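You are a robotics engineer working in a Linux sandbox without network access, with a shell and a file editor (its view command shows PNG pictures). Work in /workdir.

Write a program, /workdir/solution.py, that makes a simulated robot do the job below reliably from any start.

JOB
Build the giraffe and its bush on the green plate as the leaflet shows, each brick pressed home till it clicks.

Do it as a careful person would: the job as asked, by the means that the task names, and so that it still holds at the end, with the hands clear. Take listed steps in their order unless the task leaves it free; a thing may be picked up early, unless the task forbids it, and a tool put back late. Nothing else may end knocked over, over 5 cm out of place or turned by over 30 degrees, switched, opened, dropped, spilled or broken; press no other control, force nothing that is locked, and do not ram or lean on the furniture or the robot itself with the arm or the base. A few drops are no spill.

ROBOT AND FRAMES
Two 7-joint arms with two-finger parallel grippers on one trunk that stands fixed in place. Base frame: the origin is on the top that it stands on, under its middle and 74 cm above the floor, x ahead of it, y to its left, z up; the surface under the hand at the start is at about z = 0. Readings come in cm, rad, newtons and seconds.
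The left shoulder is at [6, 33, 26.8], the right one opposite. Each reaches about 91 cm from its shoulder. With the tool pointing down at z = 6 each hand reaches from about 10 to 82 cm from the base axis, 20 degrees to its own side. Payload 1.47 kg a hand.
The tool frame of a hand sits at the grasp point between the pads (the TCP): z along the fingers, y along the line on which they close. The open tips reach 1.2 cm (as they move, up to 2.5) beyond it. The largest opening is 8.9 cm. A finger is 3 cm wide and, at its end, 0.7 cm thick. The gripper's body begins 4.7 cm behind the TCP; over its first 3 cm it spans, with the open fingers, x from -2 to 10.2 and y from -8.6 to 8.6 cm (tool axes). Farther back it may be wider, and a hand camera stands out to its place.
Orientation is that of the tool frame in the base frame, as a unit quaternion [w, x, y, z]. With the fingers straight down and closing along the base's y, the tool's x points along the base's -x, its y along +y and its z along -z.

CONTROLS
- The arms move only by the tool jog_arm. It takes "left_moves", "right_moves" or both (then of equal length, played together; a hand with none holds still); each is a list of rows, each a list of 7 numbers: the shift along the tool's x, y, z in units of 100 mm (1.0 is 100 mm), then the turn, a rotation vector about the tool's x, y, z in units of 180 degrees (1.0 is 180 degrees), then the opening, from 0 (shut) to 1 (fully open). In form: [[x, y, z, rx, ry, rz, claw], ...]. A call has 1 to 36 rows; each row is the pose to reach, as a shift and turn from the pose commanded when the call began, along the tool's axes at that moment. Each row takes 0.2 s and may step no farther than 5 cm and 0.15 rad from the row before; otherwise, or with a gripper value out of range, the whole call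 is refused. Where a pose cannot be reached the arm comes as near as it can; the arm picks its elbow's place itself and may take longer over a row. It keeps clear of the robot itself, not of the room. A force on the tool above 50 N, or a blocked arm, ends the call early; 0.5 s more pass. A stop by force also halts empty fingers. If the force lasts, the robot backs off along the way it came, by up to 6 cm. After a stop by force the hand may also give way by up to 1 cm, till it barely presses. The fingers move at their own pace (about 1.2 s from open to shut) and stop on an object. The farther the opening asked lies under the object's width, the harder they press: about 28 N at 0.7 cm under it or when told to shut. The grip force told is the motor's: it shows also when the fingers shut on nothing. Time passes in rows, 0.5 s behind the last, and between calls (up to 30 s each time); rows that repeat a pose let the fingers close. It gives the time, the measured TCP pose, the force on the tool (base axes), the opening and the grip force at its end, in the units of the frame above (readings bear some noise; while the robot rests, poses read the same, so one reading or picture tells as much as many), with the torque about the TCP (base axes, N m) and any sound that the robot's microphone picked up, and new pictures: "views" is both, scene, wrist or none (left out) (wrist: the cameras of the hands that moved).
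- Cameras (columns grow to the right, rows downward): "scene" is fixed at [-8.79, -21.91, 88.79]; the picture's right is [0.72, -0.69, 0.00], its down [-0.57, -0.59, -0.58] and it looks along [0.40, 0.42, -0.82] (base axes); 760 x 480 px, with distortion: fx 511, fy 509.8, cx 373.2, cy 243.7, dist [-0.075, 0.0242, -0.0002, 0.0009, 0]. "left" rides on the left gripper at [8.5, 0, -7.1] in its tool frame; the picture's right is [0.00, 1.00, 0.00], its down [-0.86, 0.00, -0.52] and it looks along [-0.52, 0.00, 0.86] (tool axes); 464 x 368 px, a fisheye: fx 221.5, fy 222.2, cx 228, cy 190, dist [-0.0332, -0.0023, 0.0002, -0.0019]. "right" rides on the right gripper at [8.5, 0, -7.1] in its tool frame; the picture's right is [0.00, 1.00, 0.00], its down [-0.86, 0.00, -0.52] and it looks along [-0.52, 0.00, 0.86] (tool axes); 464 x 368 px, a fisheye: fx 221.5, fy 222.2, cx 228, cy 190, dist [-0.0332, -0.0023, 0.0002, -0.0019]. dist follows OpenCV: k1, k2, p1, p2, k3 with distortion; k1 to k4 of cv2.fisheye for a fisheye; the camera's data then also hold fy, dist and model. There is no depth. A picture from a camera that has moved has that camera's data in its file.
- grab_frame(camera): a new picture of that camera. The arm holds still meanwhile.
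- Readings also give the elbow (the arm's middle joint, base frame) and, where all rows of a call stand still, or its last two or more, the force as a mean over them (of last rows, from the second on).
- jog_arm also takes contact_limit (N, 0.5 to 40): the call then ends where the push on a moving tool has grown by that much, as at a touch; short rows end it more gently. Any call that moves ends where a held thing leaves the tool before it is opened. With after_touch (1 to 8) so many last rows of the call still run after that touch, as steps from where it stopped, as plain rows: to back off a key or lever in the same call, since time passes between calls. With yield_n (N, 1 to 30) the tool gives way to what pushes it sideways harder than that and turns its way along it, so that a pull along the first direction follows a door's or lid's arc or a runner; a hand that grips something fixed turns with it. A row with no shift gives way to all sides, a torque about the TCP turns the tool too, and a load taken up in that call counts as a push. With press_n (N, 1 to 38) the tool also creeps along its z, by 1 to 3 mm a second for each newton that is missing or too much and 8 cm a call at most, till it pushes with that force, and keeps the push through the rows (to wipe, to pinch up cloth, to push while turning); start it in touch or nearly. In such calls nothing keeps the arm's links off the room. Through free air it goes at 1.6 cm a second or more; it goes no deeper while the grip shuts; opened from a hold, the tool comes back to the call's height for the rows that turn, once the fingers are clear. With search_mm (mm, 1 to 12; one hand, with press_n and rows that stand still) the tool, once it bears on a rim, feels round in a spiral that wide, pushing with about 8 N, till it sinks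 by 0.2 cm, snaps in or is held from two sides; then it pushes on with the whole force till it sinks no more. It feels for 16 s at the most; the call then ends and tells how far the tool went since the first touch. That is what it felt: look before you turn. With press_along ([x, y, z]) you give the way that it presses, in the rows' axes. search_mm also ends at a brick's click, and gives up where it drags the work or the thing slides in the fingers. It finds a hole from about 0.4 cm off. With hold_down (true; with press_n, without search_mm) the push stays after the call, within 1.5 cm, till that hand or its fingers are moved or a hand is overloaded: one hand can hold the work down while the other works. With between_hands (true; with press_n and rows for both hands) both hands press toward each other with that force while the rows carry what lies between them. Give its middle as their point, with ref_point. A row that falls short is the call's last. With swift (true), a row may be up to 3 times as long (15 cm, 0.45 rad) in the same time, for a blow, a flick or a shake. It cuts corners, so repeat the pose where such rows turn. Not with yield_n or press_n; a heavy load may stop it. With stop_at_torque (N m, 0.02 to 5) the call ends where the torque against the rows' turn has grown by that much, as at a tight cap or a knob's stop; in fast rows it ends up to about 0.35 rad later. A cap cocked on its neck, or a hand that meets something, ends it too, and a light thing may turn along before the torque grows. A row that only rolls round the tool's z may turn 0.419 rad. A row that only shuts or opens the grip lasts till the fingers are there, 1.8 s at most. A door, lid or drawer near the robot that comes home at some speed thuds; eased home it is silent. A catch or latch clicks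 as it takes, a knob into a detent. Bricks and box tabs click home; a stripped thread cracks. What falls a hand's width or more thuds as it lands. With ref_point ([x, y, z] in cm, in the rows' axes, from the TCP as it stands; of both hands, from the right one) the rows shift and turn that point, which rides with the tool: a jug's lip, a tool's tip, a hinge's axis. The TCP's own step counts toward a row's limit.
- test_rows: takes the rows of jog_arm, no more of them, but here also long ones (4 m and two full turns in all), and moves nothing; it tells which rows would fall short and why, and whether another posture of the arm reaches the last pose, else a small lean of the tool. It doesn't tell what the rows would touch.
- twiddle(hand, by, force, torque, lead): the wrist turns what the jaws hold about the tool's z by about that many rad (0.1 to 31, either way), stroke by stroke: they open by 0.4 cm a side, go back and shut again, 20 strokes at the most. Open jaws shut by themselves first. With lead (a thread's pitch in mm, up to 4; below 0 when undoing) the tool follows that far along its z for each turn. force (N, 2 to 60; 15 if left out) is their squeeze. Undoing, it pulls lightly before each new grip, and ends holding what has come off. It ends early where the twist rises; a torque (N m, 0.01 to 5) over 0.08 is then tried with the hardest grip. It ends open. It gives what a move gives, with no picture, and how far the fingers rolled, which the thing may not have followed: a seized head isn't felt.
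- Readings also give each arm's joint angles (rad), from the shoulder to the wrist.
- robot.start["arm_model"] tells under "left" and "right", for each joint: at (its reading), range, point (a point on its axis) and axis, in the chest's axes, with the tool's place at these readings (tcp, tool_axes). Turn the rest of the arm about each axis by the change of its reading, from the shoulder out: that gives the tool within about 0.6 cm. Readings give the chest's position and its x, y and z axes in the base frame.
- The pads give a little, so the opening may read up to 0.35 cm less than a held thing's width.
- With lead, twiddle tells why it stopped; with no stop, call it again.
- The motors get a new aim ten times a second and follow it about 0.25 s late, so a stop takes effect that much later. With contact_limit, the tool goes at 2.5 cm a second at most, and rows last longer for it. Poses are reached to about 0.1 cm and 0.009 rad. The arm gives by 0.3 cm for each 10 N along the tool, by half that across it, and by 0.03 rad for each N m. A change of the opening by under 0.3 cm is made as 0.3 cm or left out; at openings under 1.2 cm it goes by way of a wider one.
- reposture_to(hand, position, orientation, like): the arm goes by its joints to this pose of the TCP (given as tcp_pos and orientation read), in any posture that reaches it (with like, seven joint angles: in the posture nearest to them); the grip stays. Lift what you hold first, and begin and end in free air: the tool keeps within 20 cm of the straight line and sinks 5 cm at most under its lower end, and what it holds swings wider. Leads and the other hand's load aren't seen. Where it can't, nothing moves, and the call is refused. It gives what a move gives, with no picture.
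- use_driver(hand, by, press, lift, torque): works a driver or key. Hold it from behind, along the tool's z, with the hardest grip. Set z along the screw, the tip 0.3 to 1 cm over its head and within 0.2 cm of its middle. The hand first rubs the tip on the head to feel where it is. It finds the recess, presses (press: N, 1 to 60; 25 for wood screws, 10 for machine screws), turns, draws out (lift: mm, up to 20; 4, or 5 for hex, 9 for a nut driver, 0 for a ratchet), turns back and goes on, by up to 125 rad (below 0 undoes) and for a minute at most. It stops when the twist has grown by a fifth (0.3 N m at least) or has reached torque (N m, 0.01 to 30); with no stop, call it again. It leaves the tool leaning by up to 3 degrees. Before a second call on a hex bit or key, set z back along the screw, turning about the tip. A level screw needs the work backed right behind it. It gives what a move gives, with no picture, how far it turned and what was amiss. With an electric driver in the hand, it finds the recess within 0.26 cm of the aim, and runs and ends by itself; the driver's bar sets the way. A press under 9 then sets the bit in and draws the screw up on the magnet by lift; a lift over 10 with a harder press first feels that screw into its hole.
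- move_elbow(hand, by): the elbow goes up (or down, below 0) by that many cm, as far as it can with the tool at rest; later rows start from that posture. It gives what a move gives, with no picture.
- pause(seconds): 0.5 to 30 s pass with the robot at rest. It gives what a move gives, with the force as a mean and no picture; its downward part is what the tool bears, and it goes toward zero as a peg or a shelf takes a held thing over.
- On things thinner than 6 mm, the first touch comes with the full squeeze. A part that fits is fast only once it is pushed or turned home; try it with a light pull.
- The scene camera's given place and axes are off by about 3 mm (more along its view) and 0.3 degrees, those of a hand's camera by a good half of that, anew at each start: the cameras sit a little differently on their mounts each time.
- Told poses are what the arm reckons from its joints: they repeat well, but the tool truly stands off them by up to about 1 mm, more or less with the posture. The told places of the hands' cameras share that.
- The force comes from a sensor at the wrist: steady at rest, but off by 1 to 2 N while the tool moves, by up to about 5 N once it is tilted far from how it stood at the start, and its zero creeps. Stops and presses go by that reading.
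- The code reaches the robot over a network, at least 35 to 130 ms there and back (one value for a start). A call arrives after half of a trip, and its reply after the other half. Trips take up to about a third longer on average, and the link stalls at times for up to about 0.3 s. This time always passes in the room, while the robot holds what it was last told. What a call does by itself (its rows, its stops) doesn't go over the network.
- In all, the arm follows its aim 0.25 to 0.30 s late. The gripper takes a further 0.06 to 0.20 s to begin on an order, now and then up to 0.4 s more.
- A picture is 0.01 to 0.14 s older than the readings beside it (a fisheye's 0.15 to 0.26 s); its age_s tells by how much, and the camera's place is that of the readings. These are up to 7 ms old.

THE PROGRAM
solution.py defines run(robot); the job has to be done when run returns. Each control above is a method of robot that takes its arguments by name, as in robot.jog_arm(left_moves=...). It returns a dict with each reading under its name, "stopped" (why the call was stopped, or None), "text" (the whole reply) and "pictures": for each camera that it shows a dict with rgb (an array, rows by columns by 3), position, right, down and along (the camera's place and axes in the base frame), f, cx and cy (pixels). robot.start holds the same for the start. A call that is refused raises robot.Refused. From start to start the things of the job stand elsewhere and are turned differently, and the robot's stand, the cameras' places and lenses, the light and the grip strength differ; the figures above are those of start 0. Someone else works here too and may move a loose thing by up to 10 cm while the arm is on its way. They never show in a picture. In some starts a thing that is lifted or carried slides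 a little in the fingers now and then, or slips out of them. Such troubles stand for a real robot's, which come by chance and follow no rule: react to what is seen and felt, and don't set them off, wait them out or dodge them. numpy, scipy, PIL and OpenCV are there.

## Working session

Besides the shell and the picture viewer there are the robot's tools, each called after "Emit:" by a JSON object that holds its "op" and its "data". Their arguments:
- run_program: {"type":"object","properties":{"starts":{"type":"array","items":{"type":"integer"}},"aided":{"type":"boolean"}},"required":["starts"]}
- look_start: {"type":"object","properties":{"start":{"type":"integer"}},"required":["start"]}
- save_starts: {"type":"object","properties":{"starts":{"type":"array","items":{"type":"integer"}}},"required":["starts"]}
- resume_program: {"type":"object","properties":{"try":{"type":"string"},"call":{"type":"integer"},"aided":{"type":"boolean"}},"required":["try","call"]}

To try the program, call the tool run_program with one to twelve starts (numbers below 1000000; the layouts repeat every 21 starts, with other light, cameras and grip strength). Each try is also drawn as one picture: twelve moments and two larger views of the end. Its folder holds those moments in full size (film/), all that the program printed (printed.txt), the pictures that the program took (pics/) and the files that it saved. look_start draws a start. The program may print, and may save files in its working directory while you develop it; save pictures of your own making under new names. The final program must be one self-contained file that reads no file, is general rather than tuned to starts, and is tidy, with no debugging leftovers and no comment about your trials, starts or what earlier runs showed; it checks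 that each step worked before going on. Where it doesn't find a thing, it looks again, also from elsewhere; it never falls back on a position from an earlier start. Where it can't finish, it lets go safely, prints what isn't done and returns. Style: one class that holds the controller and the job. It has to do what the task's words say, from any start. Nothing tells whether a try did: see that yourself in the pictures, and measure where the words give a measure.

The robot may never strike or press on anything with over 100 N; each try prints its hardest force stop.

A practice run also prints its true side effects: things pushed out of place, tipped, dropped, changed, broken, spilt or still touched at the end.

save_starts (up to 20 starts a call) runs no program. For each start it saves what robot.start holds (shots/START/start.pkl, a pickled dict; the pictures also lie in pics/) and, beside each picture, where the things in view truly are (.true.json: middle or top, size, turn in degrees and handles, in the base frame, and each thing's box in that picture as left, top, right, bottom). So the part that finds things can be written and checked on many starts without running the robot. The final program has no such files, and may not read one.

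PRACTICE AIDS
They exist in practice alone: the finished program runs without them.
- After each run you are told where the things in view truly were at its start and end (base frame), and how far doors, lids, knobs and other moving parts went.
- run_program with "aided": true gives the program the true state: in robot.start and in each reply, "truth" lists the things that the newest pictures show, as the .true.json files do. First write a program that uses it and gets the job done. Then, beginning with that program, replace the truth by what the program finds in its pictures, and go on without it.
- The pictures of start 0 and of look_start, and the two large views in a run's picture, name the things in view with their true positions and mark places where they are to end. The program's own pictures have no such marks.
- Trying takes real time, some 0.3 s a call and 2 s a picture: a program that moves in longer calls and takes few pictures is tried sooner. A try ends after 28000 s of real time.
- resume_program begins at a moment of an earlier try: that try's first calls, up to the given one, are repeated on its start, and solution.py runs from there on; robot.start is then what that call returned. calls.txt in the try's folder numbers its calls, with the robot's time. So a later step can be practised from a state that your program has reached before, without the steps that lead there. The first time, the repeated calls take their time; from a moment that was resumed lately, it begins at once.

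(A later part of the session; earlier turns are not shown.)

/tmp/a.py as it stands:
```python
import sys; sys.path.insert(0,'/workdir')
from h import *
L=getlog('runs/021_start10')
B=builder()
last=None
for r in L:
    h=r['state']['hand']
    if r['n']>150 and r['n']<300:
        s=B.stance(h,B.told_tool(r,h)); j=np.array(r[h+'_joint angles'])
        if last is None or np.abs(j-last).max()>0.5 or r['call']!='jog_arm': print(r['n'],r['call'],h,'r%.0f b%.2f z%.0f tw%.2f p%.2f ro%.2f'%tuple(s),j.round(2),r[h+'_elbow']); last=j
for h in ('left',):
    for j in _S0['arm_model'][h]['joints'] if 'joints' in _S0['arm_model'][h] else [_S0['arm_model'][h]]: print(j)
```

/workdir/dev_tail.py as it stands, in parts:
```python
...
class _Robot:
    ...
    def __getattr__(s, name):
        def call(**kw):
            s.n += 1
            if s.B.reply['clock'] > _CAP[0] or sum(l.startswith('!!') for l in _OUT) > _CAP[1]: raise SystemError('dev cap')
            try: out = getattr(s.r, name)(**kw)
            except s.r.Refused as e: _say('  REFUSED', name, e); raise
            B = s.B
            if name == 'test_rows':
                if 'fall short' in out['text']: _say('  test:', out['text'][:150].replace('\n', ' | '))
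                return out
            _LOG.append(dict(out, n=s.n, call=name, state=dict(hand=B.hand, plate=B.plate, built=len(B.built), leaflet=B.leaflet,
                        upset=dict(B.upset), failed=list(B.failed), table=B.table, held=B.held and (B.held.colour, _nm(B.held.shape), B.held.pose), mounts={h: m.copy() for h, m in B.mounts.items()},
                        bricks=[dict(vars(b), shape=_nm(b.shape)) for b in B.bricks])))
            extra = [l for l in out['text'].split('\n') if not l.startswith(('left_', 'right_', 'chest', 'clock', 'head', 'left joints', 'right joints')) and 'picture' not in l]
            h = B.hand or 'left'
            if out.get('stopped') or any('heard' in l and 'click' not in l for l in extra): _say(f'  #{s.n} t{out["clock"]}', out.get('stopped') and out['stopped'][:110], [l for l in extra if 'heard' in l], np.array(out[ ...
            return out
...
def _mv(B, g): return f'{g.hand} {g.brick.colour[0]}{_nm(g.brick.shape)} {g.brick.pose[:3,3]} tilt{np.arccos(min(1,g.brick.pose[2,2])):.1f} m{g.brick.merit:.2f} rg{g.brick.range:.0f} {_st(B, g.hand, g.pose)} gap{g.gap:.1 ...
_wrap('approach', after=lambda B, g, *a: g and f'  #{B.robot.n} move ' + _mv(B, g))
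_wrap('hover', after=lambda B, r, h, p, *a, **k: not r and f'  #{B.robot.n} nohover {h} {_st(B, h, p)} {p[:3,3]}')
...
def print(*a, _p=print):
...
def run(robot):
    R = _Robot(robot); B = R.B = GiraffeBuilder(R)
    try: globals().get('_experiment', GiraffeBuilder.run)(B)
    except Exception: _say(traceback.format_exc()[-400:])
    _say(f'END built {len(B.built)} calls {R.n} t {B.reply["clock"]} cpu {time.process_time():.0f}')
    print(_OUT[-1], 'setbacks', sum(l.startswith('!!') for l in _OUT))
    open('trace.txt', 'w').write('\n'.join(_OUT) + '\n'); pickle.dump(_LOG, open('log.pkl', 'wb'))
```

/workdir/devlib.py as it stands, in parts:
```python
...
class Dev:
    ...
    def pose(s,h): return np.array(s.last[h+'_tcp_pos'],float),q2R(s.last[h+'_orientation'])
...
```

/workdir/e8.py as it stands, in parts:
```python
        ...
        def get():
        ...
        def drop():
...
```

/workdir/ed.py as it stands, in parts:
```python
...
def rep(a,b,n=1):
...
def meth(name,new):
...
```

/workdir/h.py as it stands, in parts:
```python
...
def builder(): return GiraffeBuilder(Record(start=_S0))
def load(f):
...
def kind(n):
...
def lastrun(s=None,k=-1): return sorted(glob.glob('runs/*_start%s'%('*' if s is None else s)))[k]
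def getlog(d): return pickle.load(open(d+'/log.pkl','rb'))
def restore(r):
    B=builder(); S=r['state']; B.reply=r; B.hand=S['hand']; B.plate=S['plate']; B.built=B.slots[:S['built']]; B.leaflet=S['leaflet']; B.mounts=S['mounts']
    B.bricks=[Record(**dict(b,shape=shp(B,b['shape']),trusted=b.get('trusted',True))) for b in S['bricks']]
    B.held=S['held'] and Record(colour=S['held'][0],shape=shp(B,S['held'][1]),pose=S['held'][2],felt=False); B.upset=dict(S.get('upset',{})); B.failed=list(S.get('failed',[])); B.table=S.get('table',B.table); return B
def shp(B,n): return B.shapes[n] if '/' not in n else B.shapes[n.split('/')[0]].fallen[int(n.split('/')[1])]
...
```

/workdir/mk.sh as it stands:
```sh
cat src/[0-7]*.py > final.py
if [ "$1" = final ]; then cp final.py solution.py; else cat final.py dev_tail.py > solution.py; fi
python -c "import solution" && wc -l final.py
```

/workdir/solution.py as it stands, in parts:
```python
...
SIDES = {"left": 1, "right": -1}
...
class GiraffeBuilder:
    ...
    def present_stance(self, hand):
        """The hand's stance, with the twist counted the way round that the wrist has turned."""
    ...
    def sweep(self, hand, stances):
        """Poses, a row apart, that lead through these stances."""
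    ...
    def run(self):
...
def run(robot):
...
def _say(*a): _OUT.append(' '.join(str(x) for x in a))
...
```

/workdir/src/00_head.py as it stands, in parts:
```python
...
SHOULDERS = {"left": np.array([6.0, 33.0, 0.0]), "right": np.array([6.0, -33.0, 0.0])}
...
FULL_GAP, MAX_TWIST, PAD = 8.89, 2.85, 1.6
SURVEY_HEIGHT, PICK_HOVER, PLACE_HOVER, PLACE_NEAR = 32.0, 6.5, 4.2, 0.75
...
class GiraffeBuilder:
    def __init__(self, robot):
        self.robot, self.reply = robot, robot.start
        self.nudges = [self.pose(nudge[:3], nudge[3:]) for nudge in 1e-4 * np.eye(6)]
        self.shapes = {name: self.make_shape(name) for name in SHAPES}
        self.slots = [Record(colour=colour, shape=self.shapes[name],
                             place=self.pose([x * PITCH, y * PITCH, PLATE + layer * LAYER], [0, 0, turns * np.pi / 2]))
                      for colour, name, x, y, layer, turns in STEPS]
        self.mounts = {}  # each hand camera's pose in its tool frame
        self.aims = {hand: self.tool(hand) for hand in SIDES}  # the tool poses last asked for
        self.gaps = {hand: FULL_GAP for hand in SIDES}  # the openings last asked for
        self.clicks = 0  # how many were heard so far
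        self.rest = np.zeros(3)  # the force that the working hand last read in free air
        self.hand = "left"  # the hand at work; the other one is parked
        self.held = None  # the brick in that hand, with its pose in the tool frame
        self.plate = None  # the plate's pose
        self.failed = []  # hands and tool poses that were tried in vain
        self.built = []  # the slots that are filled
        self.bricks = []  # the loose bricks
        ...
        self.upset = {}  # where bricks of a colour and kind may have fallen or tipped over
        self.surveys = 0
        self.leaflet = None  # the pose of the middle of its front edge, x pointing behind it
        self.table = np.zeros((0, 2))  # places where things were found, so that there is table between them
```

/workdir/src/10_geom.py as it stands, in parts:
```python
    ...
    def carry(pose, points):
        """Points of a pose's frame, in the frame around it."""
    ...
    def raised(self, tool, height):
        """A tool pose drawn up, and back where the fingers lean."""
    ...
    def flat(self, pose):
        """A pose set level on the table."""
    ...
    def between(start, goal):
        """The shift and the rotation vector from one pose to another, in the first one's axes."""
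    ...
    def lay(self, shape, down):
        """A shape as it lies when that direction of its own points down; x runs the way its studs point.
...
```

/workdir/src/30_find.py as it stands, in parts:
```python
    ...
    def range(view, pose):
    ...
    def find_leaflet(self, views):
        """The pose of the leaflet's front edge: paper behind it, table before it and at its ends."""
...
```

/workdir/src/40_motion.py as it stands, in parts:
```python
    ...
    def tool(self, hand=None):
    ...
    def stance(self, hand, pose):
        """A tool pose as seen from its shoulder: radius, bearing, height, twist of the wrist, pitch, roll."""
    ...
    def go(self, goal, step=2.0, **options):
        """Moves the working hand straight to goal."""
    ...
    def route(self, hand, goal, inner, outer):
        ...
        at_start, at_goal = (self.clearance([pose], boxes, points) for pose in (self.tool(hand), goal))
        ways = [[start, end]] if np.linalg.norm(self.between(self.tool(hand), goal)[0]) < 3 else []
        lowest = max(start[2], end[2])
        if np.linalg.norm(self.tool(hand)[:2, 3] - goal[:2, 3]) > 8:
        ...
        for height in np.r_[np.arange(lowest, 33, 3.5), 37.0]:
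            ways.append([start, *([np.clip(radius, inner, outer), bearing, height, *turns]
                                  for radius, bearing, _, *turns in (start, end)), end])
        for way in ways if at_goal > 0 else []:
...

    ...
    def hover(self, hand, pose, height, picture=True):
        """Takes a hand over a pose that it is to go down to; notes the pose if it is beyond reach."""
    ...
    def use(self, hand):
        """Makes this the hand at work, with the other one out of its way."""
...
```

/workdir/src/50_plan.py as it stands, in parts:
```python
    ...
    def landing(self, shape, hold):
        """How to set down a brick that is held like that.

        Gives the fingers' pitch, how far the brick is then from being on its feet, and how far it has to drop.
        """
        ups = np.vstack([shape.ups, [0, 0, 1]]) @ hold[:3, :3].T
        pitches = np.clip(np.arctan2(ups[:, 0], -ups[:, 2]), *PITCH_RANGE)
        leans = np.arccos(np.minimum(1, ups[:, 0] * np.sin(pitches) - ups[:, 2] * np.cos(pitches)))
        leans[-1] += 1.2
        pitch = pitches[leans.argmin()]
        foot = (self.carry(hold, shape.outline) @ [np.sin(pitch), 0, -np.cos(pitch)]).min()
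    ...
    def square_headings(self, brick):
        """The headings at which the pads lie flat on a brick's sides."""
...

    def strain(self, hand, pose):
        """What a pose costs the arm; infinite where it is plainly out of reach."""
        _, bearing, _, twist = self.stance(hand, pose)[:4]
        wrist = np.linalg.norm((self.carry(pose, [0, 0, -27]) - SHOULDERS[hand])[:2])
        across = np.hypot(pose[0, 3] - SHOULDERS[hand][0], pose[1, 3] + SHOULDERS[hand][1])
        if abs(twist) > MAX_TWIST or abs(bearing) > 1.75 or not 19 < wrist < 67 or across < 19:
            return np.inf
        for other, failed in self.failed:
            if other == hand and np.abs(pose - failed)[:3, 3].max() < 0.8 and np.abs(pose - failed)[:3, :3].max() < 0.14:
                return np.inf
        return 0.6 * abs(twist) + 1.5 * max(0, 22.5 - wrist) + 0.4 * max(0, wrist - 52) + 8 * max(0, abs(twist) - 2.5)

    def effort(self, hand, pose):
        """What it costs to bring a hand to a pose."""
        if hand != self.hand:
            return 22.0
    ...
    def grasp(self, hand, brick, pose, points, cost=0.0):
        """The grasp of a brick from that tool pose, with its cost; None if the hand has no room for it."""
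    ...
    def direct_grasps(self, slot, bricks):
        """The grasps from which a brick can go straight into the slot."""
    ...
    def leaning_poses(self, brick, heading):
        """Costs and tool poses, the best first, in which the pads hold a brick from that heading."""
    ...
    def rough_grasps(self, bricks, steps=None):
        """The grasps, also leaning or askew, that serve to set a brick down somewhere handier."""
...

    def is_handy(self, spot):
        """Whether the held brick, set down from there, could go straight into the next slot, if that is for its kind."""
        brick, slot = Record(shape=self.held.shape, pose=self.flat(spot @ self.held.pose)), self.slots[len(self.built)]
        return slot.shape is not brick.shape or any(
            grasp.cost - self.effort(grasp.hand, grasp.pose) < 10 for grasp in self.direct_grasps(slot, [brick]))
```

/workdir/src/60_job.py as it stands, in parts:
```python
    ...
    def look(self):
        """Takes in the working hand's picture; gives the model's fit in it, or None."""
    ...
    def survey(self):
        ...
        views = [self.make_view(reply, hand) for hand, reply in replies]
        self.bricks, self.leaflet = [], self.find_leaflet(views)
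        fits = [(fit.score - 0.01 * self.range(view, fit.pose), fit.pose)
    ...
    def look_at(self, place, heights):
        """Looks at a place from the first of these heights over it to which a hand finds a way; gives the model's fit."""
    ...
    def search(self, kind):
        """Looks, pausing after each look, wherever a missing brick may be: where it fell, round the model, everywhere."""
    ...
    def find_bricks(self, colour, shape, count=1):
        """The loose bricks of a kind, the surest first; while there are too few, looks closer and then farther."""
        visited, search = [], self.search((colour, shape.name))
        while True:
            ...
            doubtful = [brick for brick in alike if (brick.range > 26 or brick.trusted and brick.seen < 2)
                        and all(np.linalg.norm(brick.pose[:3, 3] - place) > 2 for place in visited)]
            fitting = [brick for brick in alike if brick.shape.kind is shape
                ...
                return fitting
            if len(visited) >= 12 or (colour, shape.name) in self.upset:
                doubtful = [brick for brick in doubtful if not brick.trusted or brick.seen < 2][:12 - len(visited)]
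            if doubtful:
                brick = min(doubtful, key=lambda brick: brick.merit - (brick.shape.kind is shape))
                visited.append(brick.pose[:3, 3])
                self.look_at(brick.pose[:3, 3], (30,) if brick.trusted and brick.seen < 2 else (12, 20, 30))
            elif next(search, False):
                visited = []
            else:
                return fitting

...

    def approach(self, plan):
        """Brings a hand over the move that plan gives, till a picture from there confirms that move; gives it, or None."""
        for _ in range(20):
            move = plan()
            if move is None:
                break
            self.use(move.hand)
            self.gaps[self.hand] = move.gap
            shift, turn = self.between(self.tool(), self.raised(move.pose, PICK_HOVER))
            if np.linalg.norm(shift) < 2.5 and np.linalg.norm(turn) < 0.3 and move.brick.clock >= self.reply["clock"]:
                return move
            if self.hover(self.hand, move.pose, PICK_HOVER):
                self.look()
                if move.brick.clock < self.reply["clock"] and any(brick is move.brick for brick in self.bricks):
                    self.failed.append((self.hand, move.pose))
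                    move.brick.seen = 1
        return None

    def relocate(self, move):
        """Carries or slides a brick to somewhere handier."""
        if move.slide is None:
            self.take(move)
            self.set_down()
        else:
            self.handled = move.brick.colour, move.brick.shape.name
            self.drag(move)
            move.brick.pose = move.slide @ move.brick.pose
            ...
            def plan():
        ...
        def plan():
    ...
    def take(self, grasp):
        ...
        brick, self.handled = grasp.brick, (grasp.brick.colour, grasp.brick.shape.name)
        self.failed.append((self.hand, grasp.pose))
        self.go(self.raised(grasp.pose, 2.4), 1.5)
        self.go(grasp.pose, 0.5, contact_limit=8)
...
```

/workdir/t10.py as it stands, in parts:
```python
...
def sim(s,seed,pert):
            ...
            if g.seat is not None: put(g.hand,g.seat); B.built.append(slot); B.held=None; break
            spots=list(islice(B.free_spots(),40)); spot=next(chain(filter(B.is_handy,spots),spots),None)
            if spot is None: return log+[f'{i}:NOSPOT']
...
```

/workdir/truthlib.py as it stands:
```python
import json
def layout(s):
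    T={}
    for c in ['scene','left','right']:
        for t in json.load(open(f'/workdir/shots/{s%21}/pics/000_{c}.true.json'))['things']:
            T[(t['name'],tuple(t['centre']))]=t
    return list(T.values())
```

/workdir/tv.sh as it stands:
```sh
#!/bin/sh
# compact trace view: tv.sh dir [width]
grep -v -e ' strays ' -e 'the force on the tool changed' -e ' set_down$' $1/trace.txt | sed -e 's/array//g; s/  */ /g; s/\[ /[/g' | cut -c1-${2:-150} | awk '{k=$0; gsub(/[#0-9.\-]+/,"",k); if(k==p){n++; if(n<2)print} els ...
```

```bash
cd /workdir; sed -i "s/if r\['n'\]>150 and r\['n'\]<300:/if r['n']>150 and r['n']<300 and h+'_orientation' in r:/" /tmp/a.py; python /tmp/a.py 2>&1 | cut -c1-1500
```

```text
151 jog_arm right r41 b1.10 z9 tw0.94 p0.43 ro-0.32 [ 0.67 -0.06  0.57  2.66  1.48  0.09 -2.17] [6.17, -29.2, 56.3]
152 move_elbow right r41 b1.10 z9 tw0.94 p0.43 ro-0.32 [ 0.67 -0.06  0.57  2.66  1.48  0.09 -2.17] [6.17, -29.2, 56.3]
154 jog_arm right r41 b1.09 z7 tw1.50 p0.67 ro-0.50 [ 0.51  0.04  0.36  2.65  1.65  0.64 -3.04] [10.4, -28.49, 55.9]
159 jog_arm right r39 b1.05 z24 tw0.68 p0.28 ro-0.22 [ 0.15 -0.75  0.8   2.56  0.75  0.91 -1.22] [-11.69, -31.82, 50.7]
160 move_elbow right r39 b1.05 z24 tw0.68 p0.28 ro-0.22 [ 0.58 -0.57  0.44  2.6   0.38  0.74 -0.94] [-5.21, -37.61, 54.01]
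162 jog_arm right r41 b1.09 z24 tw0.00 p-0.00 ro0.00 [ 0.31 -0.29  0.71  2.23  0.21  1.14 -0.18] [0.49, -31.2, 56.01]
163 move_elbow right r41 b1.09 z24 tw0.00 p-0.00 ro0.00 [ 0.94 -0.22  0.13  2.24  0.04  1.12 -0.03] [4.71, -33.62, 56.49]
169 jog_arm right r43 b1.23 z12 tw-0.87 p-0.27 ro-0.00 [0.94 0.16 0.2  2.16 0.18 1.03 0.68] [10.8, -24.61, 54.9]
179 jog_arm right r38 b1.03 z11 tw0.41 p0.66 ro-0.00 [ 2.01 -0.44 -1.2   2.98  0.01 -0.21 -0.71] [15.0, -40.6, 54.09]
180 move_elbow right r38 b1.03 z11 tw0.41 p0.65 ro0.00 [ 2.17 -0.16 -1.64  2.81 -1.33 -0.37  0.45] [13.11, -34.1, 55.71]
182 jog_arm right r37 b0.98 z9 tw0.98 p0.99 ro0.01 [ 2.69 -0.72 -2.41  2.39 -2.21 -0.65  0.48] [27.58, -39.7, 46.1]
187 move_elbow right r37 b0.98 z9 tw0.98 p1.00 ro-0.01 [ 3.04 -0.58 -2.79  2.44 -1.92 -0.85  0.24] [26.3, -33.29, 48.6]
189 jog_arm right r40 b1.07 z24 tw0.54 p0.54 ro-0.01 [ 2.57  0.33 -2.02  2.25 -2.18 -0.97  1.57] [2.49, -25.09, 55.29]
190 move_elbow right r40 b1.07 z24 tw0.54 p0.54 ro-0.01 [ 2.74  0.23 -2.14  2.23 -2.28 -0.89  1.66] [4.01, -27.38, 56.01]
192 jog_arm right r43 b1.16 z24 tw-0.00 p-0.00 ro-0.00 [ 1.99  0.75 -1.4   1.59 -2.4  -1.44  2.52] [2.31, -11.99, 47.51]
193 move_elbow right r43 b1.16 z24 tw-0.00 p-0.00 ro-0.00 [ 1.41  0.38 -0.34  1.53 -3.01 -1.25  3.03] [10.19, -17.92, 52.1]
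196 move_elbow right r42 b1.14 z12 tw0.00 p-0.00 ro0.00 [ 1.6   0.51 -0.63  1.78 -2.79 -0.96  2.82] [8.59, -14.89, 50.31]
199 move_elbow right r43 b1.17 z12 tw0.28 p-0.17 ro-0.00 [ 1.59  0.7  -0.62  1.54 -2.79 -1.18  2.59] [8.72, -10.8, 46.49]
201 move_elbow right r43 b1.17 z12 tw0.28 p-0.17 ro-0.00 [ 1.47  0.66 -0.44  1.53 -2.92 -1.16  2.69] [10.4, -11.59, 47.01]
203 jog_arm right r43 b1.18 z11 tw0.78 p-0.26 ro0.00 [ 1.68  0.79 -0.66  1.48 -2.86 -1.19  2.18] [6.7, -8.99, 44.51]
208 move_elbow right r43 b1.18 z10 tw0.78 p-0.26 ro-0.00 [ 1.56  0.74 -0.45  1.48 -3.01 -1.17  2.31] [8.48, -9.91, 45.4]
210 jog_arm right r39 b1.05 z11 tw0.88 p0.42 ro-0.01 [ 1.03  0.24 -0.37  2.24 -2.33 -0.7   1.24] [13.82, -23.81, 53.99]
211 move_elbow right r39 b1.05 z11 tw0.88 p0.42 ro-0.00 [ 1.03  0.25 -0.37  2.24 -2.33 -0.7   1.24] [13.82, -23.81, 53.99]
213 jog_arm right r35 b0.94 z9 tw0.96 p1.00 ro-0.00 [ 0.48  0.53 -0.3   2.54 -1.7  -1.16  0.08] [23.68, -25.42, 49.49]
219 jog_arm right r38 b1.02 z24 tw0.52 p0.54 ro0.01 [ 0.64 -0.15  0.03  2.24 -2.54 -0.78  1.9 ] [6.6, -32.3, 56.59]
221 jog_arm right r41 b1.12 z24 tw-0.00 p-0.00 ro-0.00 [-1.14 -0.69  1.74  1.66 -2.45 -1.4   2.53] [2.71, -13.2, 48.79]
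222 move_elbow right r41 b1.12 z24 tw0.00 p-0.00 ro-0.00 [-1.52 -0.37  2.47  1.61 -2.9  -1.24  2.92] [8.61, -18.39, 52.6]
225 move_elbow right r40 b1.10 z12 tw0.01 p0.00 ro-0.00 [-1.51 -0.48  2.44  1.85 -2.76 -0.94  2.79] [8.4, -15.68, 50.89]
228 move_elbow right r37 b0.78 z15 tw-0.04 p-0.09 ro0.00 [-1.88 -0.38  2.53  1.86 -2.9  -1.06  2.95] [13.5, -19.79, 52.41]
230 jog_arm right r26 b-0.34 z15 tw-0.24 p-0.40 ro-0.00 [-2.49 -0.67  1.75  2.16 -2.57 -1.35  2.62] [24.21, -25.59, 49.21]
231 move_elbow right r26 b-0.34 z15 tw-0.24 p-0.39 ro-0.00 [-2.74 -0.37  2.17  2.13 -2.82 -1.22  2.95] [20.1, -31.71, 53.01]
233 jog_arm right r14 b-0.50 z10 tw-0.26 p-0.44 ro0.01 [-2.45 -0.59  1.58  2.62 -2.58 -1.08  2.49] [21.9, -26.61, 51.1]
238 move_elbow right r14 b-0.57 z10 tw-0.36 p-0.43 ro-0.00 [-2.66 -0.29  1.8   2.58 -2.79 -0.97  2.89] [16.7, -33.19, 54.6]
241 move_elbow right r24 b-0.57 z17 tw-0.37 p-0.43 ro-0.00 [-2.93 -0.34  2.1   2.17 -2.81 -1.27  3.02] [18.99, -34.91, 53.5]
243 jog_arm right r26 b0.25 z17 tw0.48 p0.05 ro-0.23 [-0.89 -0.61  0.97  2.5  -2.67 -0.87  2.17] [0.31, -19.01, 52.49]
244 move_elbow right r26 b0.25 z17 tw0.48 p0.05 ro-0.23 [-0.59 -0.41  0.84  2.48 -2.96 -0.8   2.54] [1.1, -25.0, 55.12]
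246 jog_arm right r27 b1.06 z17 tw1.32 p0.53 ro-0.45 [ 0.86 -0.41 -0.54  2.83 -2.32 -0.63  0.55] [3.12, -40.61, 55.41]
247 move_elbow right r27 b1.06 z17 tw1.32 p0.53 ro-0.45 [ 0.6  -0.38 -0.32  2.85 -2.2  -0.7   0.42] [1.81, -37.8, 55.9]
249 jog_arm right r28 b1.24 z7 tw1.50 p0.64 ro-0.50 [ 0.67  0.31 -0.37  2.93 -1.61 -0.89 -0.69] [17.8, -26.0, 53.21]
251 jog_arm right r24 b1.10 z13 tw1.64 p0.64 ro-0.50 [ 0.61  0.01 -0.51  2.84 -2.13 -0.92 -0.23] [11.41, -32.41, 56.09]
253 move_elbow right r24 b1.10 z13 tw1.63 p0.64 ro-0.50 [ 0.61  0.01 -0.51  2.84 -2.13 -0.92 -0.23] [11.38, -32.31, 56.1]
255 jog_arm right r30 b1.24 z13 tw0.58 p0.23 ro-0.17 [ 0.15 -0.35  0.88  2.54 -2.59 -0.6   1.95] [-1.4, -30.01, 55.51]
256 move_elbow right r30 b1.24 z13 tw0.58 p0.23 ro-0.17 [ 0.33 -0.28  0.76  2.52 -2.74 -0.57  2.13] [0.61, -31.1, 56.01]
258 jog_arm right r33 b1.31 z12 tw-0.00 p-0.00 ro0.00 [-0.74 -0.48  1.78  2.19 -2.55 -0.93  2.52] [-1.11, -19.49, 52.42]
259 move_elbow right r33 b1.31 z12 tw-0.00 p-0.00 ro0.00 [-0.92 -0.31  2.07  2.16 -2.78 -0.86  2.76] [2.9, -21.31, 54.0]
262 move_elbow right r32 b1.10 z12 tw0.03 p-0.00 ro-0.00 [-1.08 -0.3   2.01  2.19 -2.78 -0.86  2.72] [5.0, -21.21, 54.11]
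264 jog_arm right r27 b-0.37 z12 tw0.24 p-0.00 ro0.00 [-2.04 -0.34  1.46  2.39 -2.69 -0.85  2.37] [14.8, -27.22, 54.6]
265 move_elbow right r27 b-0.36 z12 tw0.23 p-0.00 ro-0.00 [-2.03 -0.26  1.5   2.38 -2.79 -0.82  2.49] [13.8, -28.89, 55.19]
267 jog_arm right r26 b-0.89 z10 tw0.31 p-0.00 ro0.00 [-2.58 -0.3   1.5   2.48 -2.69 -0.74  2.29] [15.78, -32.99, 54.91]
272 move_elbow right r26 b-0.89 z10 tw0.31 p0.00 ro0.00 [-2.55 -0.24  1.51  2.47 -2.78 -0.71  2.4 ] [14.3, -33.7, 55.38]
274 jog_arm right r33 b-0.14 z13 tw0.73 p0.29 ro-0.18 [-1.36 -0.29  0.92  2.53 -2.42 -0.59  1.57] [9.0, -27.09, 55.8]
275 move_elbow right r33 b-0.14 z13 tw0.73 p0.29 ro-0.18 [-0.95 -0.18  0.6   2.49 -2.68 -0.52  1.86] [7.89, -30.51, 56.39]
277 jog_arm right r42 b0.91 z13 tw1.33 p0.70 ro-0.43 [-0.22  0.3   0.59  2.46 -1.81 -0.62  0.19] [19.3, -33.0, 53.41]
278 move_elbow right r42 b0.91 z13 tw1.33 p0.70 ro-0.43 [-0.22  0.3   0.59  2.46 -1.81 -0.62  0.19] [19.3, -33.0, 53.41]
284 move_elbow right r42 b1.11 z14 tw1.59 p0.82 ro-0.49 [ 0.1   0.45  0.44  2.28 -2.02 -0.84  0.21] [22.72, -29.11, 51.1]
286 jog_arm right r42 b1.04 z37 tw1.55 p0.80 ro-0.49 [ 0.12  0.03  0.4   1.91 -2.19 -1.25  0.92] [11.41, -30.3, 56.01]
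287 move_elbow right r42 b1.04 z37 tw1.55 p0.80 ro-0.49 [ 0.12  0.03  0.39  1.91 -2.19 -1.25  0.92] [11.41, -30.3, 56.01]
289 jog_arm right r42 b0.01 z37 tw0.91 p0.47 ro-0.28 [-0.34 -0.11  0.15  1.77 -2.81 -1.03  2.  ] [8.1, -32.88, 56.5]
295 jog_arm right r34 b-1.23 z37 tw0.14 p0.07 ro-0.04 [-2.75 -0.11  1.43  1.63 -3.06 -1.44  2.91] [10.2, -36.88, 55.99]
296 move_elbow right r34 b-1.23 z37 tw0.14 p0.07 ro-0.04 [-2.75 -0.11  1.42  1.63 -3.06 -1.44  2.9 ] [10.2, -36.88, 55.99]
Traceback (most recent call last):
  File "/tmp/a.py", line 12, in <module>
    for j in _S0['arm_model'][h]['joints'] if 'joints' in _S0['arm_model'][h] else [_S0['arm_model'][h]]: print(j)
                                                          ^^^
NameError: name '_S0' is not defined
```

```bash
cd /workdir; cat > t22.py <<'E'
from h import *
B=builder()
for n in ('2x2 slope','2x3 slope','2x2','2x3','2x6','2x2 round','1x1 round'):
  for i,sh in enumerate(B.shapes[n].fallen):
    b=Record(shape=sh,pose=B.pose([35,10,0]))
    out=[]
    for hd in B.square_headings(b)[:4]:
        P=B.leaning_poses(b,hd)
        if not P or 2*np.abs(B.carry(np.linalg.inv(P[0][1])@b.pose,sh.skin)[:,1]).max()>8.3: out.append('-'); continue
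        out.append(' '.join('[c%.0f p%.0f>%.0f l%.0f d%.1f]'%(c,np.degrees(np.arcsin(p[2,0])),*(np.array(B.landing(sh,np.linalg.inv(p)@b.pose))*[57.3,57.3,1])) for c,p in P[:1]))
    print(n,i,'up',sh.lie[:3,2].round(2),out)
E
python t22.py
```

```text
2x2 slope 0 up [0. 0. 1.] ['[c0 p0>0 l0 d0.0]', '[c1 p-0>-0 l0 d0.0]', '[c0 p-0>-0 l0 d0.0]', '[c1 p0>0 l0 d0.0]']
2x2 slope 1 up [ 1.  0. -0.] ['[c4 p-33>57 l0 d0.0]', '[c12 p-0>-0 l69 d0.0]', '[c6 p57>-33 l0 d0.0]', '[c12 p0>0 l69 d0.0]']
2x2 slope 2 up [ 1.  0. -0.] ['[c4 p-25>57 l8 d0.0]', '[c12 p-0>-0 l69 d0.0]', '[c6 p47>-33 l10 d0.0]', '[c12 p0>0 l69 d0.0]']
2x2 slope 3 up [ 1. -0. -0.] ['[c4 p-25>57 l8 d0.0]', '[c12 p-0>-0 l69 d0.0]', '[c6 p47>-33 l10 d0.0]', '[c12 p0>0 l69 d0.0]']
2x2 slope 4 up [ 0.7  -0.   -0.72] ['[c11 p-33>57 l46 d0.0]', '[c13 p-0>-0 l69 d0.0]', '[c12 p-0>-0 l69 d0.0]', '[c13 p0>0 l69 d0.0]']
2x3 slope 0 up [0. 0. 1.] ['[c0 p0>0 l0 d0.0]', '[c1 p-0>-0 l0 d0.0]', '[c0 p-0>-0 l0 d0.0]', '[c0 p0>0 l0 d0.0]']
2x3 slope 1 up [ 1.  0. -0.] ['[c4 p-33>57 l0 d0.0]', '-', '[c6 p57>-33 l0 d0.0]', '-']
2x3 slope 2 up [ 1.  0. -0.] ['[c4 p-25>57 l8 d0.0]', '[c12 p-0>-0 l69 d0.0]', '[c6 p47>-33 l10 d0.0]', '[c12 p0>0 l69 d0.0]']
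2x3 slope 3 up [ 1. -0. -0.] ['[c4 p-25>57 l8 d0.0]', '[c12 p-0>-0 l69 d0.0]', '[c6 p47>-33 l10 d0.0]', '[c12 p0>0 l69 d0.0]']
2x3 slope 4 up [ 0.47 -0.   -0.88] ['[c12 p0>0 l69 d0.0]', '[c13 p-0>-0 l69 d0.0]', '[c12 p-0>-0 l69 d0.0]', '[c13 p0>0 l69 d0.0]']
2x2 0 up [0. 0. 1.] ['[c0 p0>0 l0 d0.0]', '[c0 p-0>-0 l0 d0.0]', '[c0 p-0>-0 l0 d0.0]', '[c0 p0>0 l0 d0.0]']
2x2 1 up [ 0.  0. -1.] ['[c4 p-33>57 l0 d0.0]', '[c4 p-33>57 l0 d0.0]', '[c4 p-33>57 l0 d0.0]', '[c4 p-33>57 l0 d0.0]']
2x2 2 up [ 1.  0. -0.] ['[c4 p-33>57 l0 d0.0]', '[c12 p-0>-0 l69 d0.0]', '[c6 p57>-33 l0 d0.0]', '[c12 p0>0 l69 d0.0]']
2x3 0 up [0. 0. 1.] ['[c0 p0>0 l0 d0.0]', '[c0 p-0>-0 l0 d0.0]', '[c0 p-0>-0 l0 d0.0]', '[c0 p0>0 l0 d0.0]']
2x3 1 up [ 0.  0. -1.] ['[c3 p-33>57 l0 d0.0]', '[c4 p-33>57 l0 d0.0]', '[c3 p-33>57 l0 d0.0]', '[c4 p-33>57 l0 d0.0]']
2x3 2 up [ 1.  0. -0.] ['[c4 p-33>57 l0 d0.0]', '[c12 p-0>-0 l69 d0.0]', '[c6 p57>-33 l0 d0.0]', '[c12 p0>0 l69 d0.0]']
2x3 3 up [ 1.  0. -0.] ['[c4 p-33>57 l0 d0.0]', '[c12 p-0>-0 l69 d0.0]', '[c6 p57>-33 l0 d0.0]', '[c12 p0>0 l69 d0.0]']
2x6 0 up [0. 0. 1.] ['[c0 p0>0 l0 d0.0]', '-', '[c0 p-0>-0 l0 d0.0]', '-']
2x6 1 up [ 0.  0. -1.] ['[c3 p-33>57 l0 d0.0]', '-', '[c3 p-33>57 l0 d0.0]', '-']
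2x6 2 up [ 1.  0. -0.] ['[c4 p-25>57 l8 d0.0]', '[c12 p-0>-0 l69 d0.0]', '[c6 p57>-33 l0 d0.0]', '[c12 p0>0 l69 d0.0]']
2x6 3 up [ 1.  0. -0.] ['-', '[c3 p-33>57 l0 d0.0]', '-', '[c3 p-33>57 l0 d0.0]']
2x2 round 0 up [0. 0. 1.] ['[c0 p0>0 l0 d0.0]', '[c0 p-0>-0 l0 d0.0]', '[c0 p-0>-0 l0 d0.0]', '[c0 p-0>-0 l0 d0.0]']
2x2 round 1 up [ 0.  0. -1.] ['[c4 p-33>57 l0 d0.0]', '[c7 p-15>57 l35 d0.0]', '[c7 p-15>57 l35 d0.0]', '[c4 p-33>57 l0 d0.0]']
2x2 round 2 up [ 1.  0. -0.] ['[c4 p-33>57 l0 d0.0]', '[c12 p-0>-0 l69 d0.0]', '[c6 p57>-33 l0 d0.0]', '[c12 p0>0 l69 d0.0]']
2x2 round 3 up [ 1.  0. -0.] ['[c4 p-33>57 l0 d0.0]', '[c12 p-0>-0 l69 d0.0]', '[c6 p57>-33 l0 d0.0]', '[c12 p0>0 l69 d0.0]']
1x1 round 0 up [0. 0. 1.] ['[c0 p0>0 l0 d0.0]', '[c0 p-0>-0 l0 d0.0]', '[c0 p-0>-0 l0 d0.0]', '[c0 p-0>-0 l0 d0.0]']
1x1 round 1 up [ 0.  0. -1.] ['[c5 p-33>57 l0 d0.2]', '[c15 p-25>57 l31 d0.0]', '[c15 p-25>57 l31 d0.0]', '[c5 p-33>57 l0 d0.2]']
1x1 round 2 up [ 1.  0. -0.] ['[c7 p-33>57 l0 d0.7]', '[c24 p-0>-0 l69 d0.0]', '[c6 p57>-33 l0 d0.0]', '[c24 p0>0 l69 d0.0]']
```

```bash
cd /workdir; cp -r src src_v4; cat > /tmp/e.py <<'E'
import sys; sys.path.insert(0,'/workdir')
from ed import *
rep('''        leans[-1] += 1.2
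''','''        leans += np.r_[3.0 * (leans[:-1] > 0.95 * np.arctan(shape.kind.half[0])), 2.0]
''')
rep('''        Gives the fingers' pitch, how far the brick is then from being on its feet, and how far it has to drop.
''','''        Gives the fingers' pitch, how far the brick is then from being on its feet, and how far it
        has to drop. A brick that would only tip back is set down as it lay.
''')
meth('is_handy','''
    def is_handy(self, spot):
        """Whether the held brick, set down from there, can be taken on easily: to its slot, or to be stood up."""
        pose, slot = spot @ self.held.pose, self.slots[len(self.built)]
        brick = Record(shape=self.held.shape, pose=self.flat(pose))
        if brick.shape is slot.shape:
            grasps, limit = self.direct_grasps(slot, [brick]), 10
        elif brick.shape is not brick.shape.kind and pose[2, 2] > 0.9:
            grasps, limit = self.rough_grasps([brick]), 33
        else:
            return True
        return any(grasp.cost - self.effort(grasp.hand, grasp.pose) < limit for grasp in grasps)
''')
meth('strain','''
    def strain(self, hand, pose):
        """What a pose costs the arm; infinite where it is plainly out of reach or would flip the wrist."""
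        _, bearing, _, twist = self.stance(hand, pose)[:4]
        wrist, other = self.carry(pose, [0, 0, -27])[:2], SHOULDERS[hand][:2] * [1, -1]
        reach, outward = np.linalg.norm(wrist - SHOULDERS[hand][:2]), pose[:2, 2] @ [np.cos(bearing), np.sin(bearing)]
        across = min(np.linalg.norm(pose[:2, 3] - other), np.linalg.norm(wrist - other))
        if abs(twist) > MAX_TWIST or abs(bearing) > 1.75 or not 19 < reach < 67 or across < 19 or outward > 0.3:
            return np.inf
        for which, failed in self.failed:
            if which == hand and np.abs(pose - failed)[:3, 3].max() < 0.8 and np.abs(pose - failed)[:3, :3].max() < 0.14:
                return np.inf
        return (0.6 * abs(twist) + 8 * max(0, abs(twist) - 2.5) + 1.5 * max(0, 22.5 - reach) + 0.4 * max(0, reach - 52)
                + 0.5 * max(0, 26 - across) + 1.5 * max(0, 8 - np.linalg.norm(wrist)))
''')
rep('''        ways = [[start, end]] if np.linalg.norm(self.between(self.tool(hand), goal)[0]) < 3 else []
''','''        shift, turn = map(np.linalg.norm, self.between(self.tool(hand), goal))
        ways = [[start, end]] if shift < 3 and turn < 0.7 else []
''')
rep('''            ways.append([start, *([np.clip(radius, inner, outer), bearing, height, *turns]
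                                  for radius, bearing, _, *turns in (start, end)), end])''',
'''            ways.append([start, *([np.clip(radius, inner, outer), bearing, height, twist, 0, 0]
                                  for radius, bearing, _, twist, *_ in (start, end)), end])''')
meth('approach','''
    def approach(self, plan):
        """Brings a hand over the move that plan gives, till a picture from near by confirms it; gives it, or None."""
        confirmed = 0
        for _ in range(20):
            move = plan()
            if move is None:
                break
            self.use(move.hand)
            self.gaps[self.hand] = move.gap
            shift, turn = map(np.linalg.norm, self.between(self.tool(), self.raised(move.pose, PICK_HOVER)))
            fresh = move.brick.clock >= self.reply["clock"]
            confirmed += fresh and move.brick.range < 25
            if fresh and shift < 2.5 and turn < 0.3:
                return move
            if self.hover(self.hand, move.pose, PICK_HOVER):
                if fresh and confirmed > 2 and shift < 12:
                    return move
                self.look()
                if move.brick.clock < self.reply["clock"] and any(brick is move.brick for brick in self.bricks):
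                    self.failed.append((self.hand, move.pose))
                    move.brick.seen = 1
        return None
''')
rep('''        visited, search = [], self.search((colour, shape.name))''','''        search = self.search((colour, shape.name))''')
rep('''for place in visited)]''','''for place in self.visited)]''')
rep('''            if len(visited) >= 12 or (colour, shape.name) in self.upset:
                doubtful = [brick for brick in doubtful if not brick.trusted or brick.seen < 2][:12 - len(visited)]
            if doubtful:
                brick = min(doubtful, key=lambda brick: brick.merit - (brick.shape.kind is shape))
                visited.append(brick.pose[:3, 3])
                self.look_at(brick.pose[:3, 3], (30,) if brick.trusted and brick.seen < 2 else (12, 20, 30))
            elif next(search, False):
                visited = []
            else:
                return fitting''','''            if (colour, shape.name) in self.upset:
                doubtful = [brick for brick in doubtful if not brick.trusted or brick.seen < 2]
            if doubtful and len(self.visited) < 20:
                brick = min(doubtful, key=lambda brick: brick.merit - (brick.shape.kind is shape))
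                self.visited.append(brick.pose[:3, 3])
                self.look_at(brick.pose[:3, 3], (30,) if brick.trusted and brick.seen < 2 else (12, 20, 30))
            elif not next(search, False):
                return fitting''')
rep('''        self.bricks, self.leaflet = [], self.find_leaflet(views)''','''        self.bricks, self.visited, self.leaflet = [], [], self.find_leaflet(views)''')
rep('''        self.surveys = 0
''','''        self.visited = []  # doubtful places that had a closer look since a brick was last touched
        self.surveys = 0
''')
rep('''        self.failed.append((self.hand, grasp.pose))
        self.go(self.raised(grasp.pose, 2.4), 1.5)''','''        self.visited = []
        self.failed.append((self.hand, grasp.pose))
        self.go(self.raised(grasp.pose, 2.4), 1.5)''')
rep('''            self.handled = move.brick.colour, move.brick.shape.name
''','''            self.handled, self.visited = (move.brick.colour, move.brick.shape.name), []
''')
E
python /tmp/e.py
python - <<'E'
s=open('/workdir/dev_tail.py').read()
s=s.replace("""pickle.dump(_LOG, open('log.pkl', 'wb'))""","""part = []; k = 0
    for r in _LOG + [None]:
        if r is None or sum(len(x.get('pictures', {})) for x in part) >= 55: pickle.dump(part, open(f'log{k:02d}.pkl', 'wb')); part = []; k += 1
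        part.append(r)""")
s=s.replace("upset=dict(B.upset),","upset=dict(B.upset), visited=list(B.visited),")
open('/workdir/dev_tail.py','w').write(s)
s=open('/workdir/h.py').read()
s=s.replace("def getlog(d): return pickle.load(open(d+'/log.pkl','rb'))","def getlog(d): return [r for f in sorted(glob.glob(d+'/log*.pkl')) for r in pickle.load(open(f,'rb'))]")
s=s.replace("B.table=S.get('table',B.table);","B.table=S.get('table',B.table); B.visited=list(S.get('visited',[]));")
open('/workdir/h.py','w').write(s)
E
tail -8 dev_tail.py; python t22.py | grep -e 'slope 4' -e '1x1'; ./tv.sh runs/021_start18 170 | sed -n '/DROP brown 1x1/,$p' | grep -v -e test: -e nohover | head -50; cat t10.py
```

```text
    try: globals().get('_experiment', GiraffeBuilder.run)(B)
    except Exception: _say(traceback.format_exc()[-400:])
    _say(f'END built {len(B.built)} calls {R.n} t {B.reply["clock"]} cpu {time.process_time():.0f}')
    print(_OUT[-1], 'setbacks', sum(l.startswith('!!') for l in _OUT))
    open('trace.txt', 'w').write('\n'.join(_OUT) + '\n'); part = []; k = 0
    for r in _LOG + [None]:
        if r is None or sum(len(x.get('pictures', {})) for x in part) >= 55: pickle.dump(part, open(f'log{k:02d}.pkl', 'wb')); part = []; k += 1
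        part.append(r)
2x2 slope 4 up [ 0.7  -0.   -0.72] ['[c11 p-33>57 l46 d0.0]', '[c21 p-0>-0 l115 d0.0]', '[c13 p57>-33 l46 d0.0]', '[c21 p0>0 l115 d0.0]']
2x3 slope 4 up [ 0.47 -0.   -0.88] ['[c14 p-33>57 l62 d0.0]', '[c21 p-0>-0 l115 d0.0]', '[c16 p57>-33 l62 d0.0]', '[c21 p0>0 l115 d0.0]']
1x1 round 0 up [0. 0. 1.] ['[c0 p0>0 l0 d0.0]', '[c0 p-0>-0 l0 d0.0]', '[c0 p-0>-0 l0 d0.0]', '[c0 p-0>-0 l0 d0.0]']
1x1 round 1 up [ 0.  0. -1.] ['[c5 p-33>57 l0 d0.2]', '[c15 p-25>57 l31 d0.0]', '[c15 p-25>57 l31 d0.0]', '[c5 p-33>57 l0 d0.2]']
1x1 round 2 up [ 1.  0. -0.] ['[c7 p-33>57 l0 d0.7]', '[c41 p-0>-0 l115 d0.0]', '[c6 p57>-33 l0 d0.0]', '[c41 p0>0 l115 d0.0]']
DROP brown 1x1 round t311.5
 #220 gather {('yellow', '2x6'): ([21.58, -7.47, 0. ])}
 #273 move left b1x1 round [28.89 45.11 0. ] tilt0.0 m1.69 rg19 r26 psi0 p0 gap3.1 cost16.8 ROUGH [0. 0. 0.]
 #284 RECOVER
 #286 gather {('yellow', '2x6'): ([21.58, -7.47, 0. ]), ('brown', '1x1 round'): ([31.03, 30.01, 0. ])}
 #298 move left y2x6/2 [19.78 -8.22 0.01] tilt0.0 m1.93 rg24 r43 psi-85 p0 gap4.7 cost27.0 ROUGH [-0.58 1. 0. ]
 #312 look_at [19.48 -7.4 0. ] (24, 30, 35)
 #318 look_at [20.99 -12.27 0. ] (12, 20, 30)
 #346 move right b1x1 round/2 [28.8 24.62 0. ] tilt0.0 m1.87 rg19 r63 psi12 p-0 gap3.1 cost35.7 ROUGH [0.99 0.57 0. ]
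DROP yellow 2x2 t473.4
 #380 move left y2x2 [38.78 46.48 0. ] tilt0.0 m2.07 rg19 r35 psi-23 p0 gap4.7 cost16.2 ROUGH [0. 0. 0.]
 #391 RECOVER
 #393 gather {('yellow', '2x2'): ([30.81, 13.31, 0. ])}
 #393 look_at [30.81 13.31 0. ] (24, 30, 35)
 #399 look_at [34.17 23.26 0. ] (24, 30, 35)
   ...x6
#427 survey plate [27.03 16.15] -81 leaflet [43.5 12.5] ['b1x1 round?', 'b2x2', 'b2x2', 'l2x2 round', 'o2x2', 'o2x2', 'o2x2', 'y2x2', 'y2x2 slope', 'y2x2 slope', 'y2x2 sl
 #427 look_at [18.63 51.79 0. ] (12, 20, 30)
 #433 look_at [30.99 17.17 1.17] (12, 20, 30)
 #439 look_at [38.74 34.56 0. ] (12, 20, 30)
 #451 move left y2x2/0 [30.88 17.03 0.98] tilt0.0 m2.02 rg19 r30 psi42 p-0 gap4.7 cost16.5 ROUGH [0. 0.01 0. ]
DROP lime 2x2 round t647.7
 #476 move left l2x2 round [20.83 31.59 0. ] tilt0.0 m1.82 rg19 r15 psi0 p-15 gap4.7 cost18.6 ROUGH [-0.26 0. 0. ]
 #487 RECOVER
 #489 gather {('lime', '2x2 round'): ([34.01, 26.97, 0. ])}
DROP yellow 2x2 slope t673.0
 #495 move left y2x2 slope [35.53 40.65 0. ] tilt0.0 m1.98 rg19 r31 psi-1 p-0 gap4.7 cost16.0 ROUGH [-0. 0. 0.]
 #506 RECOVER
 #508 gather {('yellow', '2x2 slope'): ([33.95, 41.98, 0. ])}
DROP brown 1x1 round t698.3
 #508 look_at [15.52 9.66 0. ] (30,)
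 #523 move left b1x1 round [15.6 9.48 0. ] tilt0.0 m1.41 rg19 r25 psi0 p0 gap3.1 cost16.0 ROUGH [0. 0. 0.]
 #537 RECOVER
 #539 gather {('brown', '1x1 round'): ([34.01, 42.03, 0. ])}
 #539 look_at [41.52 49.07 0.08] (12, 20, 30)
 #545 look_at [24.37 46.13 0. ] (12, 20, 30)
 #548 look_at [34.01 42.03 0. ] (24, 30, 35)
   ...x24
DROP orange 2x2 t1030.2
 #800 gather {('brown', '1x1 round'): ([34.01, 42.03, 0. ])}
 #800 look_at [26.72 38.63 0. ] (12, 20, 30)
 #812 look_at [26.72 38.63 0. ] (12, 20, 30)
   ...x6
eply = self.robot.move_elbow(hand=hand, by=30)
 ~~~~~~~~~~~~~~~~~~~~~^^^^^^^^^^^^^^^^^^
 File "solution.py", line 1701, in call
 if s.B.reply['clock'] > _CAP[0] or sum(l.startswith('!!') for l in _OUT) > _CAP[1]: raise SystemError('dev cap')
 ^^^^^^^^^^^^^^^^^^^^^^^^^^^^
SystemError: dev cap

from t9 import *
import copy
def sim(s,seed,pert):
    B=setup(s); rng=np.random.default_rng(seed); log=[]
    hull=cv2.convexHull(np.float32(B.table))
    n=0
    while n<2:
        p=rng.uniform([5,-40],[45,60]); pts=B.obstacles()
        if cv2.pointPolygonTest(hull,tuple(p),True)>-2 and np.linalg.norm(pts[:,:2]-p,axis=1).min()>3.0 and np.linalg.norm(p-B.plate[:2,3])>11:
            B.bricks.append(Record(colour='brown',shape=B.shapes['1x1 round'],pose=B.pose([*p,0]),seen=2,trusted=True,merit=2,range=17,clock=0)); n+=1
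    if pert:
        pts=B.obstacles(steps=-1)
        for _ in range(200):
            a=rng.uniform(0,7); P=B.pose([*(rng.uniform(6,10)*np.array([np.cos(a),np.sin(a)])),0])@B.plate
            if np.linalg.norm(np.maximum(np.abs(B.within(P,pts[pts[:,2]<3])[:,:2])-B.shapes['plate'].half,0),axis=1).min()>1: B.plate=P; break
    def put(hand,pose):
        B.hand=hand; x,y,z,w=Rotation.from_matrix(pose[:3,:3]).as_quat()
        B.reply={**B.reply,hand+'_tcp_pos':pose[:3,3],hand+'_orientation':[w,x,y,z],hand+'_joint angles':[0]*6+[SIDES[hand]*B.stance(hand,pose)[3]],hand+'_finger_gap':3.2}
    for h in sorted(SIDES,key=lambda h:h==B.hand): put(h,B.parking(h))
    for i,slot in enumerate(B.slots):
        if not B.is_workable(B.plate,0):
            D=next(B.plate_drags(),None)
            if not D: log.append(f'{i}:NOSHIFT{B.plate[:2,3].round(0)}')
            else: B.plate=D.slide@B.plate; log.append(f'{i}:shift{np.linalg.norm(D.slide[:2,3]):.1f}{B.stance(D.hand,D.pose)[4:].round(1)}')
        det=0; early=3
        while True:
            g=min(B.rough_grasps(list(B.hemmed_in())),default=None,key=lambda g:g.cost) if early else None
            if g: early-=1; det-=1; log.append('E')
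            else: early=0
            g=g or B.plan_grasp(slot,[b for b in B.bricks if b.colour==slot.colour and b.shape is slot.shape],det)
            if g is None or det>7: return log+[f'{i}:DEAD{det}',[b.pose[:2,3].round(0) for b in B.bricks if b.colour==slot.colour and b.shape is slot.shape]]
            if g.hand!=B.hand: log.append(f'{i}:{g.hand}')
            if g.slide is not None: g.brick.pose=g.slide@g.brick.pose; put(g.hand,g.slide@g.pose); det+=1; log.append(f'{i}:DRAG{np.linalg.norm(g.slide[:2,3]):.0f}{B.stance(g.hand,g.pose)[3:].round(1)}'); continue
            B.forget([g.brick]); put(g.hand,g.pose); B.held=Record(colour=g.brick.colour,shape=g.brick.shape,pose=g.hold)
            if g.seat is not None: put(g.hand,g.seat); B.built.append(slot); B.held=None; break
            spots=list(islice(B.free_spots(),40)); spot=next(chain(filter(B.is_handy,spots),spots),None)
            if spot is None: return log+[f'{i}:NOSPOT']
            B.bricks.append(Record(colour=g.brick.colour,shape=g.brick.shape,pose=B.flat(spot@g.hold),seen=2,trusted=True,merit=2,range=17,clock=0)); put(g.hand,spot); B.held=None; det+=1; log.append(f'{i}:R{np.degrees(B.stance(g.hand,g.pose)[4]):.0f}')
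    return log
def job(a):
    t0=time.time(); return ' '.join(map(str,[a[0],*sim(*a),f'{time.time()-t0:.0f}s']))
if __name__=='__main__':
  import multiprocessing as mp
  pert=int(sys.argv[1]); cv2.setNumThreads(1)
  with mp.Pool(int(os.cpu_count())) as P:
    for l in P.imap(job,[(s,s+100*pert,pert) for s in range(21)]): print(l,flush=True)
```

```bash
cd /workdir; python t10.py 0 2>&1 | cut -c1-200; cat > e9.py <<'E'

def _experiment(B):
    B.run()
    if abs(B.plate[0,3]*10) % 4 < 1.2:
        h = B.hand; be = 1.3*SIDES[h]
        def say(t): _say(t, B.stance(h, B.tool()), B.reply[h+'_joint angles'])
        for z, r in ((25, 42), (37, 42)):
            S = lambda *a: np.array([r, be, z, *a])
            B.move(h, B.sweep(h, [B.present_stance(h), S(0,0,0), S(0.4,0.66,0), S(1.0,1.0,0), S(0,1.0,0), S(0,0,0)])); say('flipped?')
            try:
                B.reply = B.robot.reposture_to(hand=h, position=list(map(float,B.reply[h+'_tcp_pos'])), orientation=list(map(float,B.reply[h+'_orientation'])), like=[-SIDES[h]*be,0,0,2,0,1.2,0]); say('repostured'); B.aims[h] = B.tool()
            except B.robot.Refused: pass
E
sh mk.sh; cat e9.py >> solution.py
```

```text
0 0:shift3.0[ 0. -0.] 2:R-25 6:R35 9:R0 9:R-0 9:R-0 9:R-0 9:R-0 9:R-0 9:R-0 9:R-0 9:DEAD8 [array([42., 44.])] 8s
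1 2:R-15 9:R-15 12:R-25 7s
2 2:R-15 9:R-15 11:R-15 12:R-25 15:R-15 16:R-25 8s
3 9:R-25 12:R-15 16:R-25 9s
4 0:R-15 2:R-15 9:R-15 10:R-15 12:R-25 10s
5 0:R-15 2:R-15 9:R-15 12:R-15 14:R0 14:right 16:left 6s
6 E 0:R-15 2:R-15 12:R-25 7s
7 2:R-15 9:R-25 11:R-15 12:R-25 6s
8 0:shift3.0[ 0. -0.] 0:R-15 2:R-25 9:R-33 12:R-25 16:R-25 10s
9 0:R-15 2:R-25 9:R-33 12:R-15 13:right 13:R-15 16:left 16:R-15 8s
10 0:shift6.0[-0. -0.] 2:R-15 9:R-15 11:R-0 13:R-33 6s
11 2:R-25 9:R-25 12:R-15 7s
12 0:R-15 2:R-15 9:R-15 12:R-33 13:R-25 16:R-15 9s
13 2:R-25 9:R20 5s
14 9:DRAG8[-0.  -0.6 -0. ] 9:R20 12:R-15 5s
15 0:R-15 2:R-25 12:R-15 16:R-33 9s
16 2:R-15 8:R-15 9:R-15 11:R20 12:R-15 6s
17 0:shift6.7[ 0. -0.] 0:R-15 2:R-25 6:DRAG8[-1.6 -0.  -0.6] 6:R-15 9:DEAD0 [array([38., 38.])] 7s
18 0:R-15 2:R-15 9:DRAG9[-1.6 -0.  -0.6] 9:R20 14:R-15 5s
19 0:shift4.2[-0. -0.] 2:R-15 5:R-15 11:R-0 13:R-25 5s
20 0:R-15 1:R-15 2:R-25 9:DRAG9[ 0.  -0.5 -0. ] 9:R20 11:R-15 12:R-15 13:R-15 6s
1702 final.py
```

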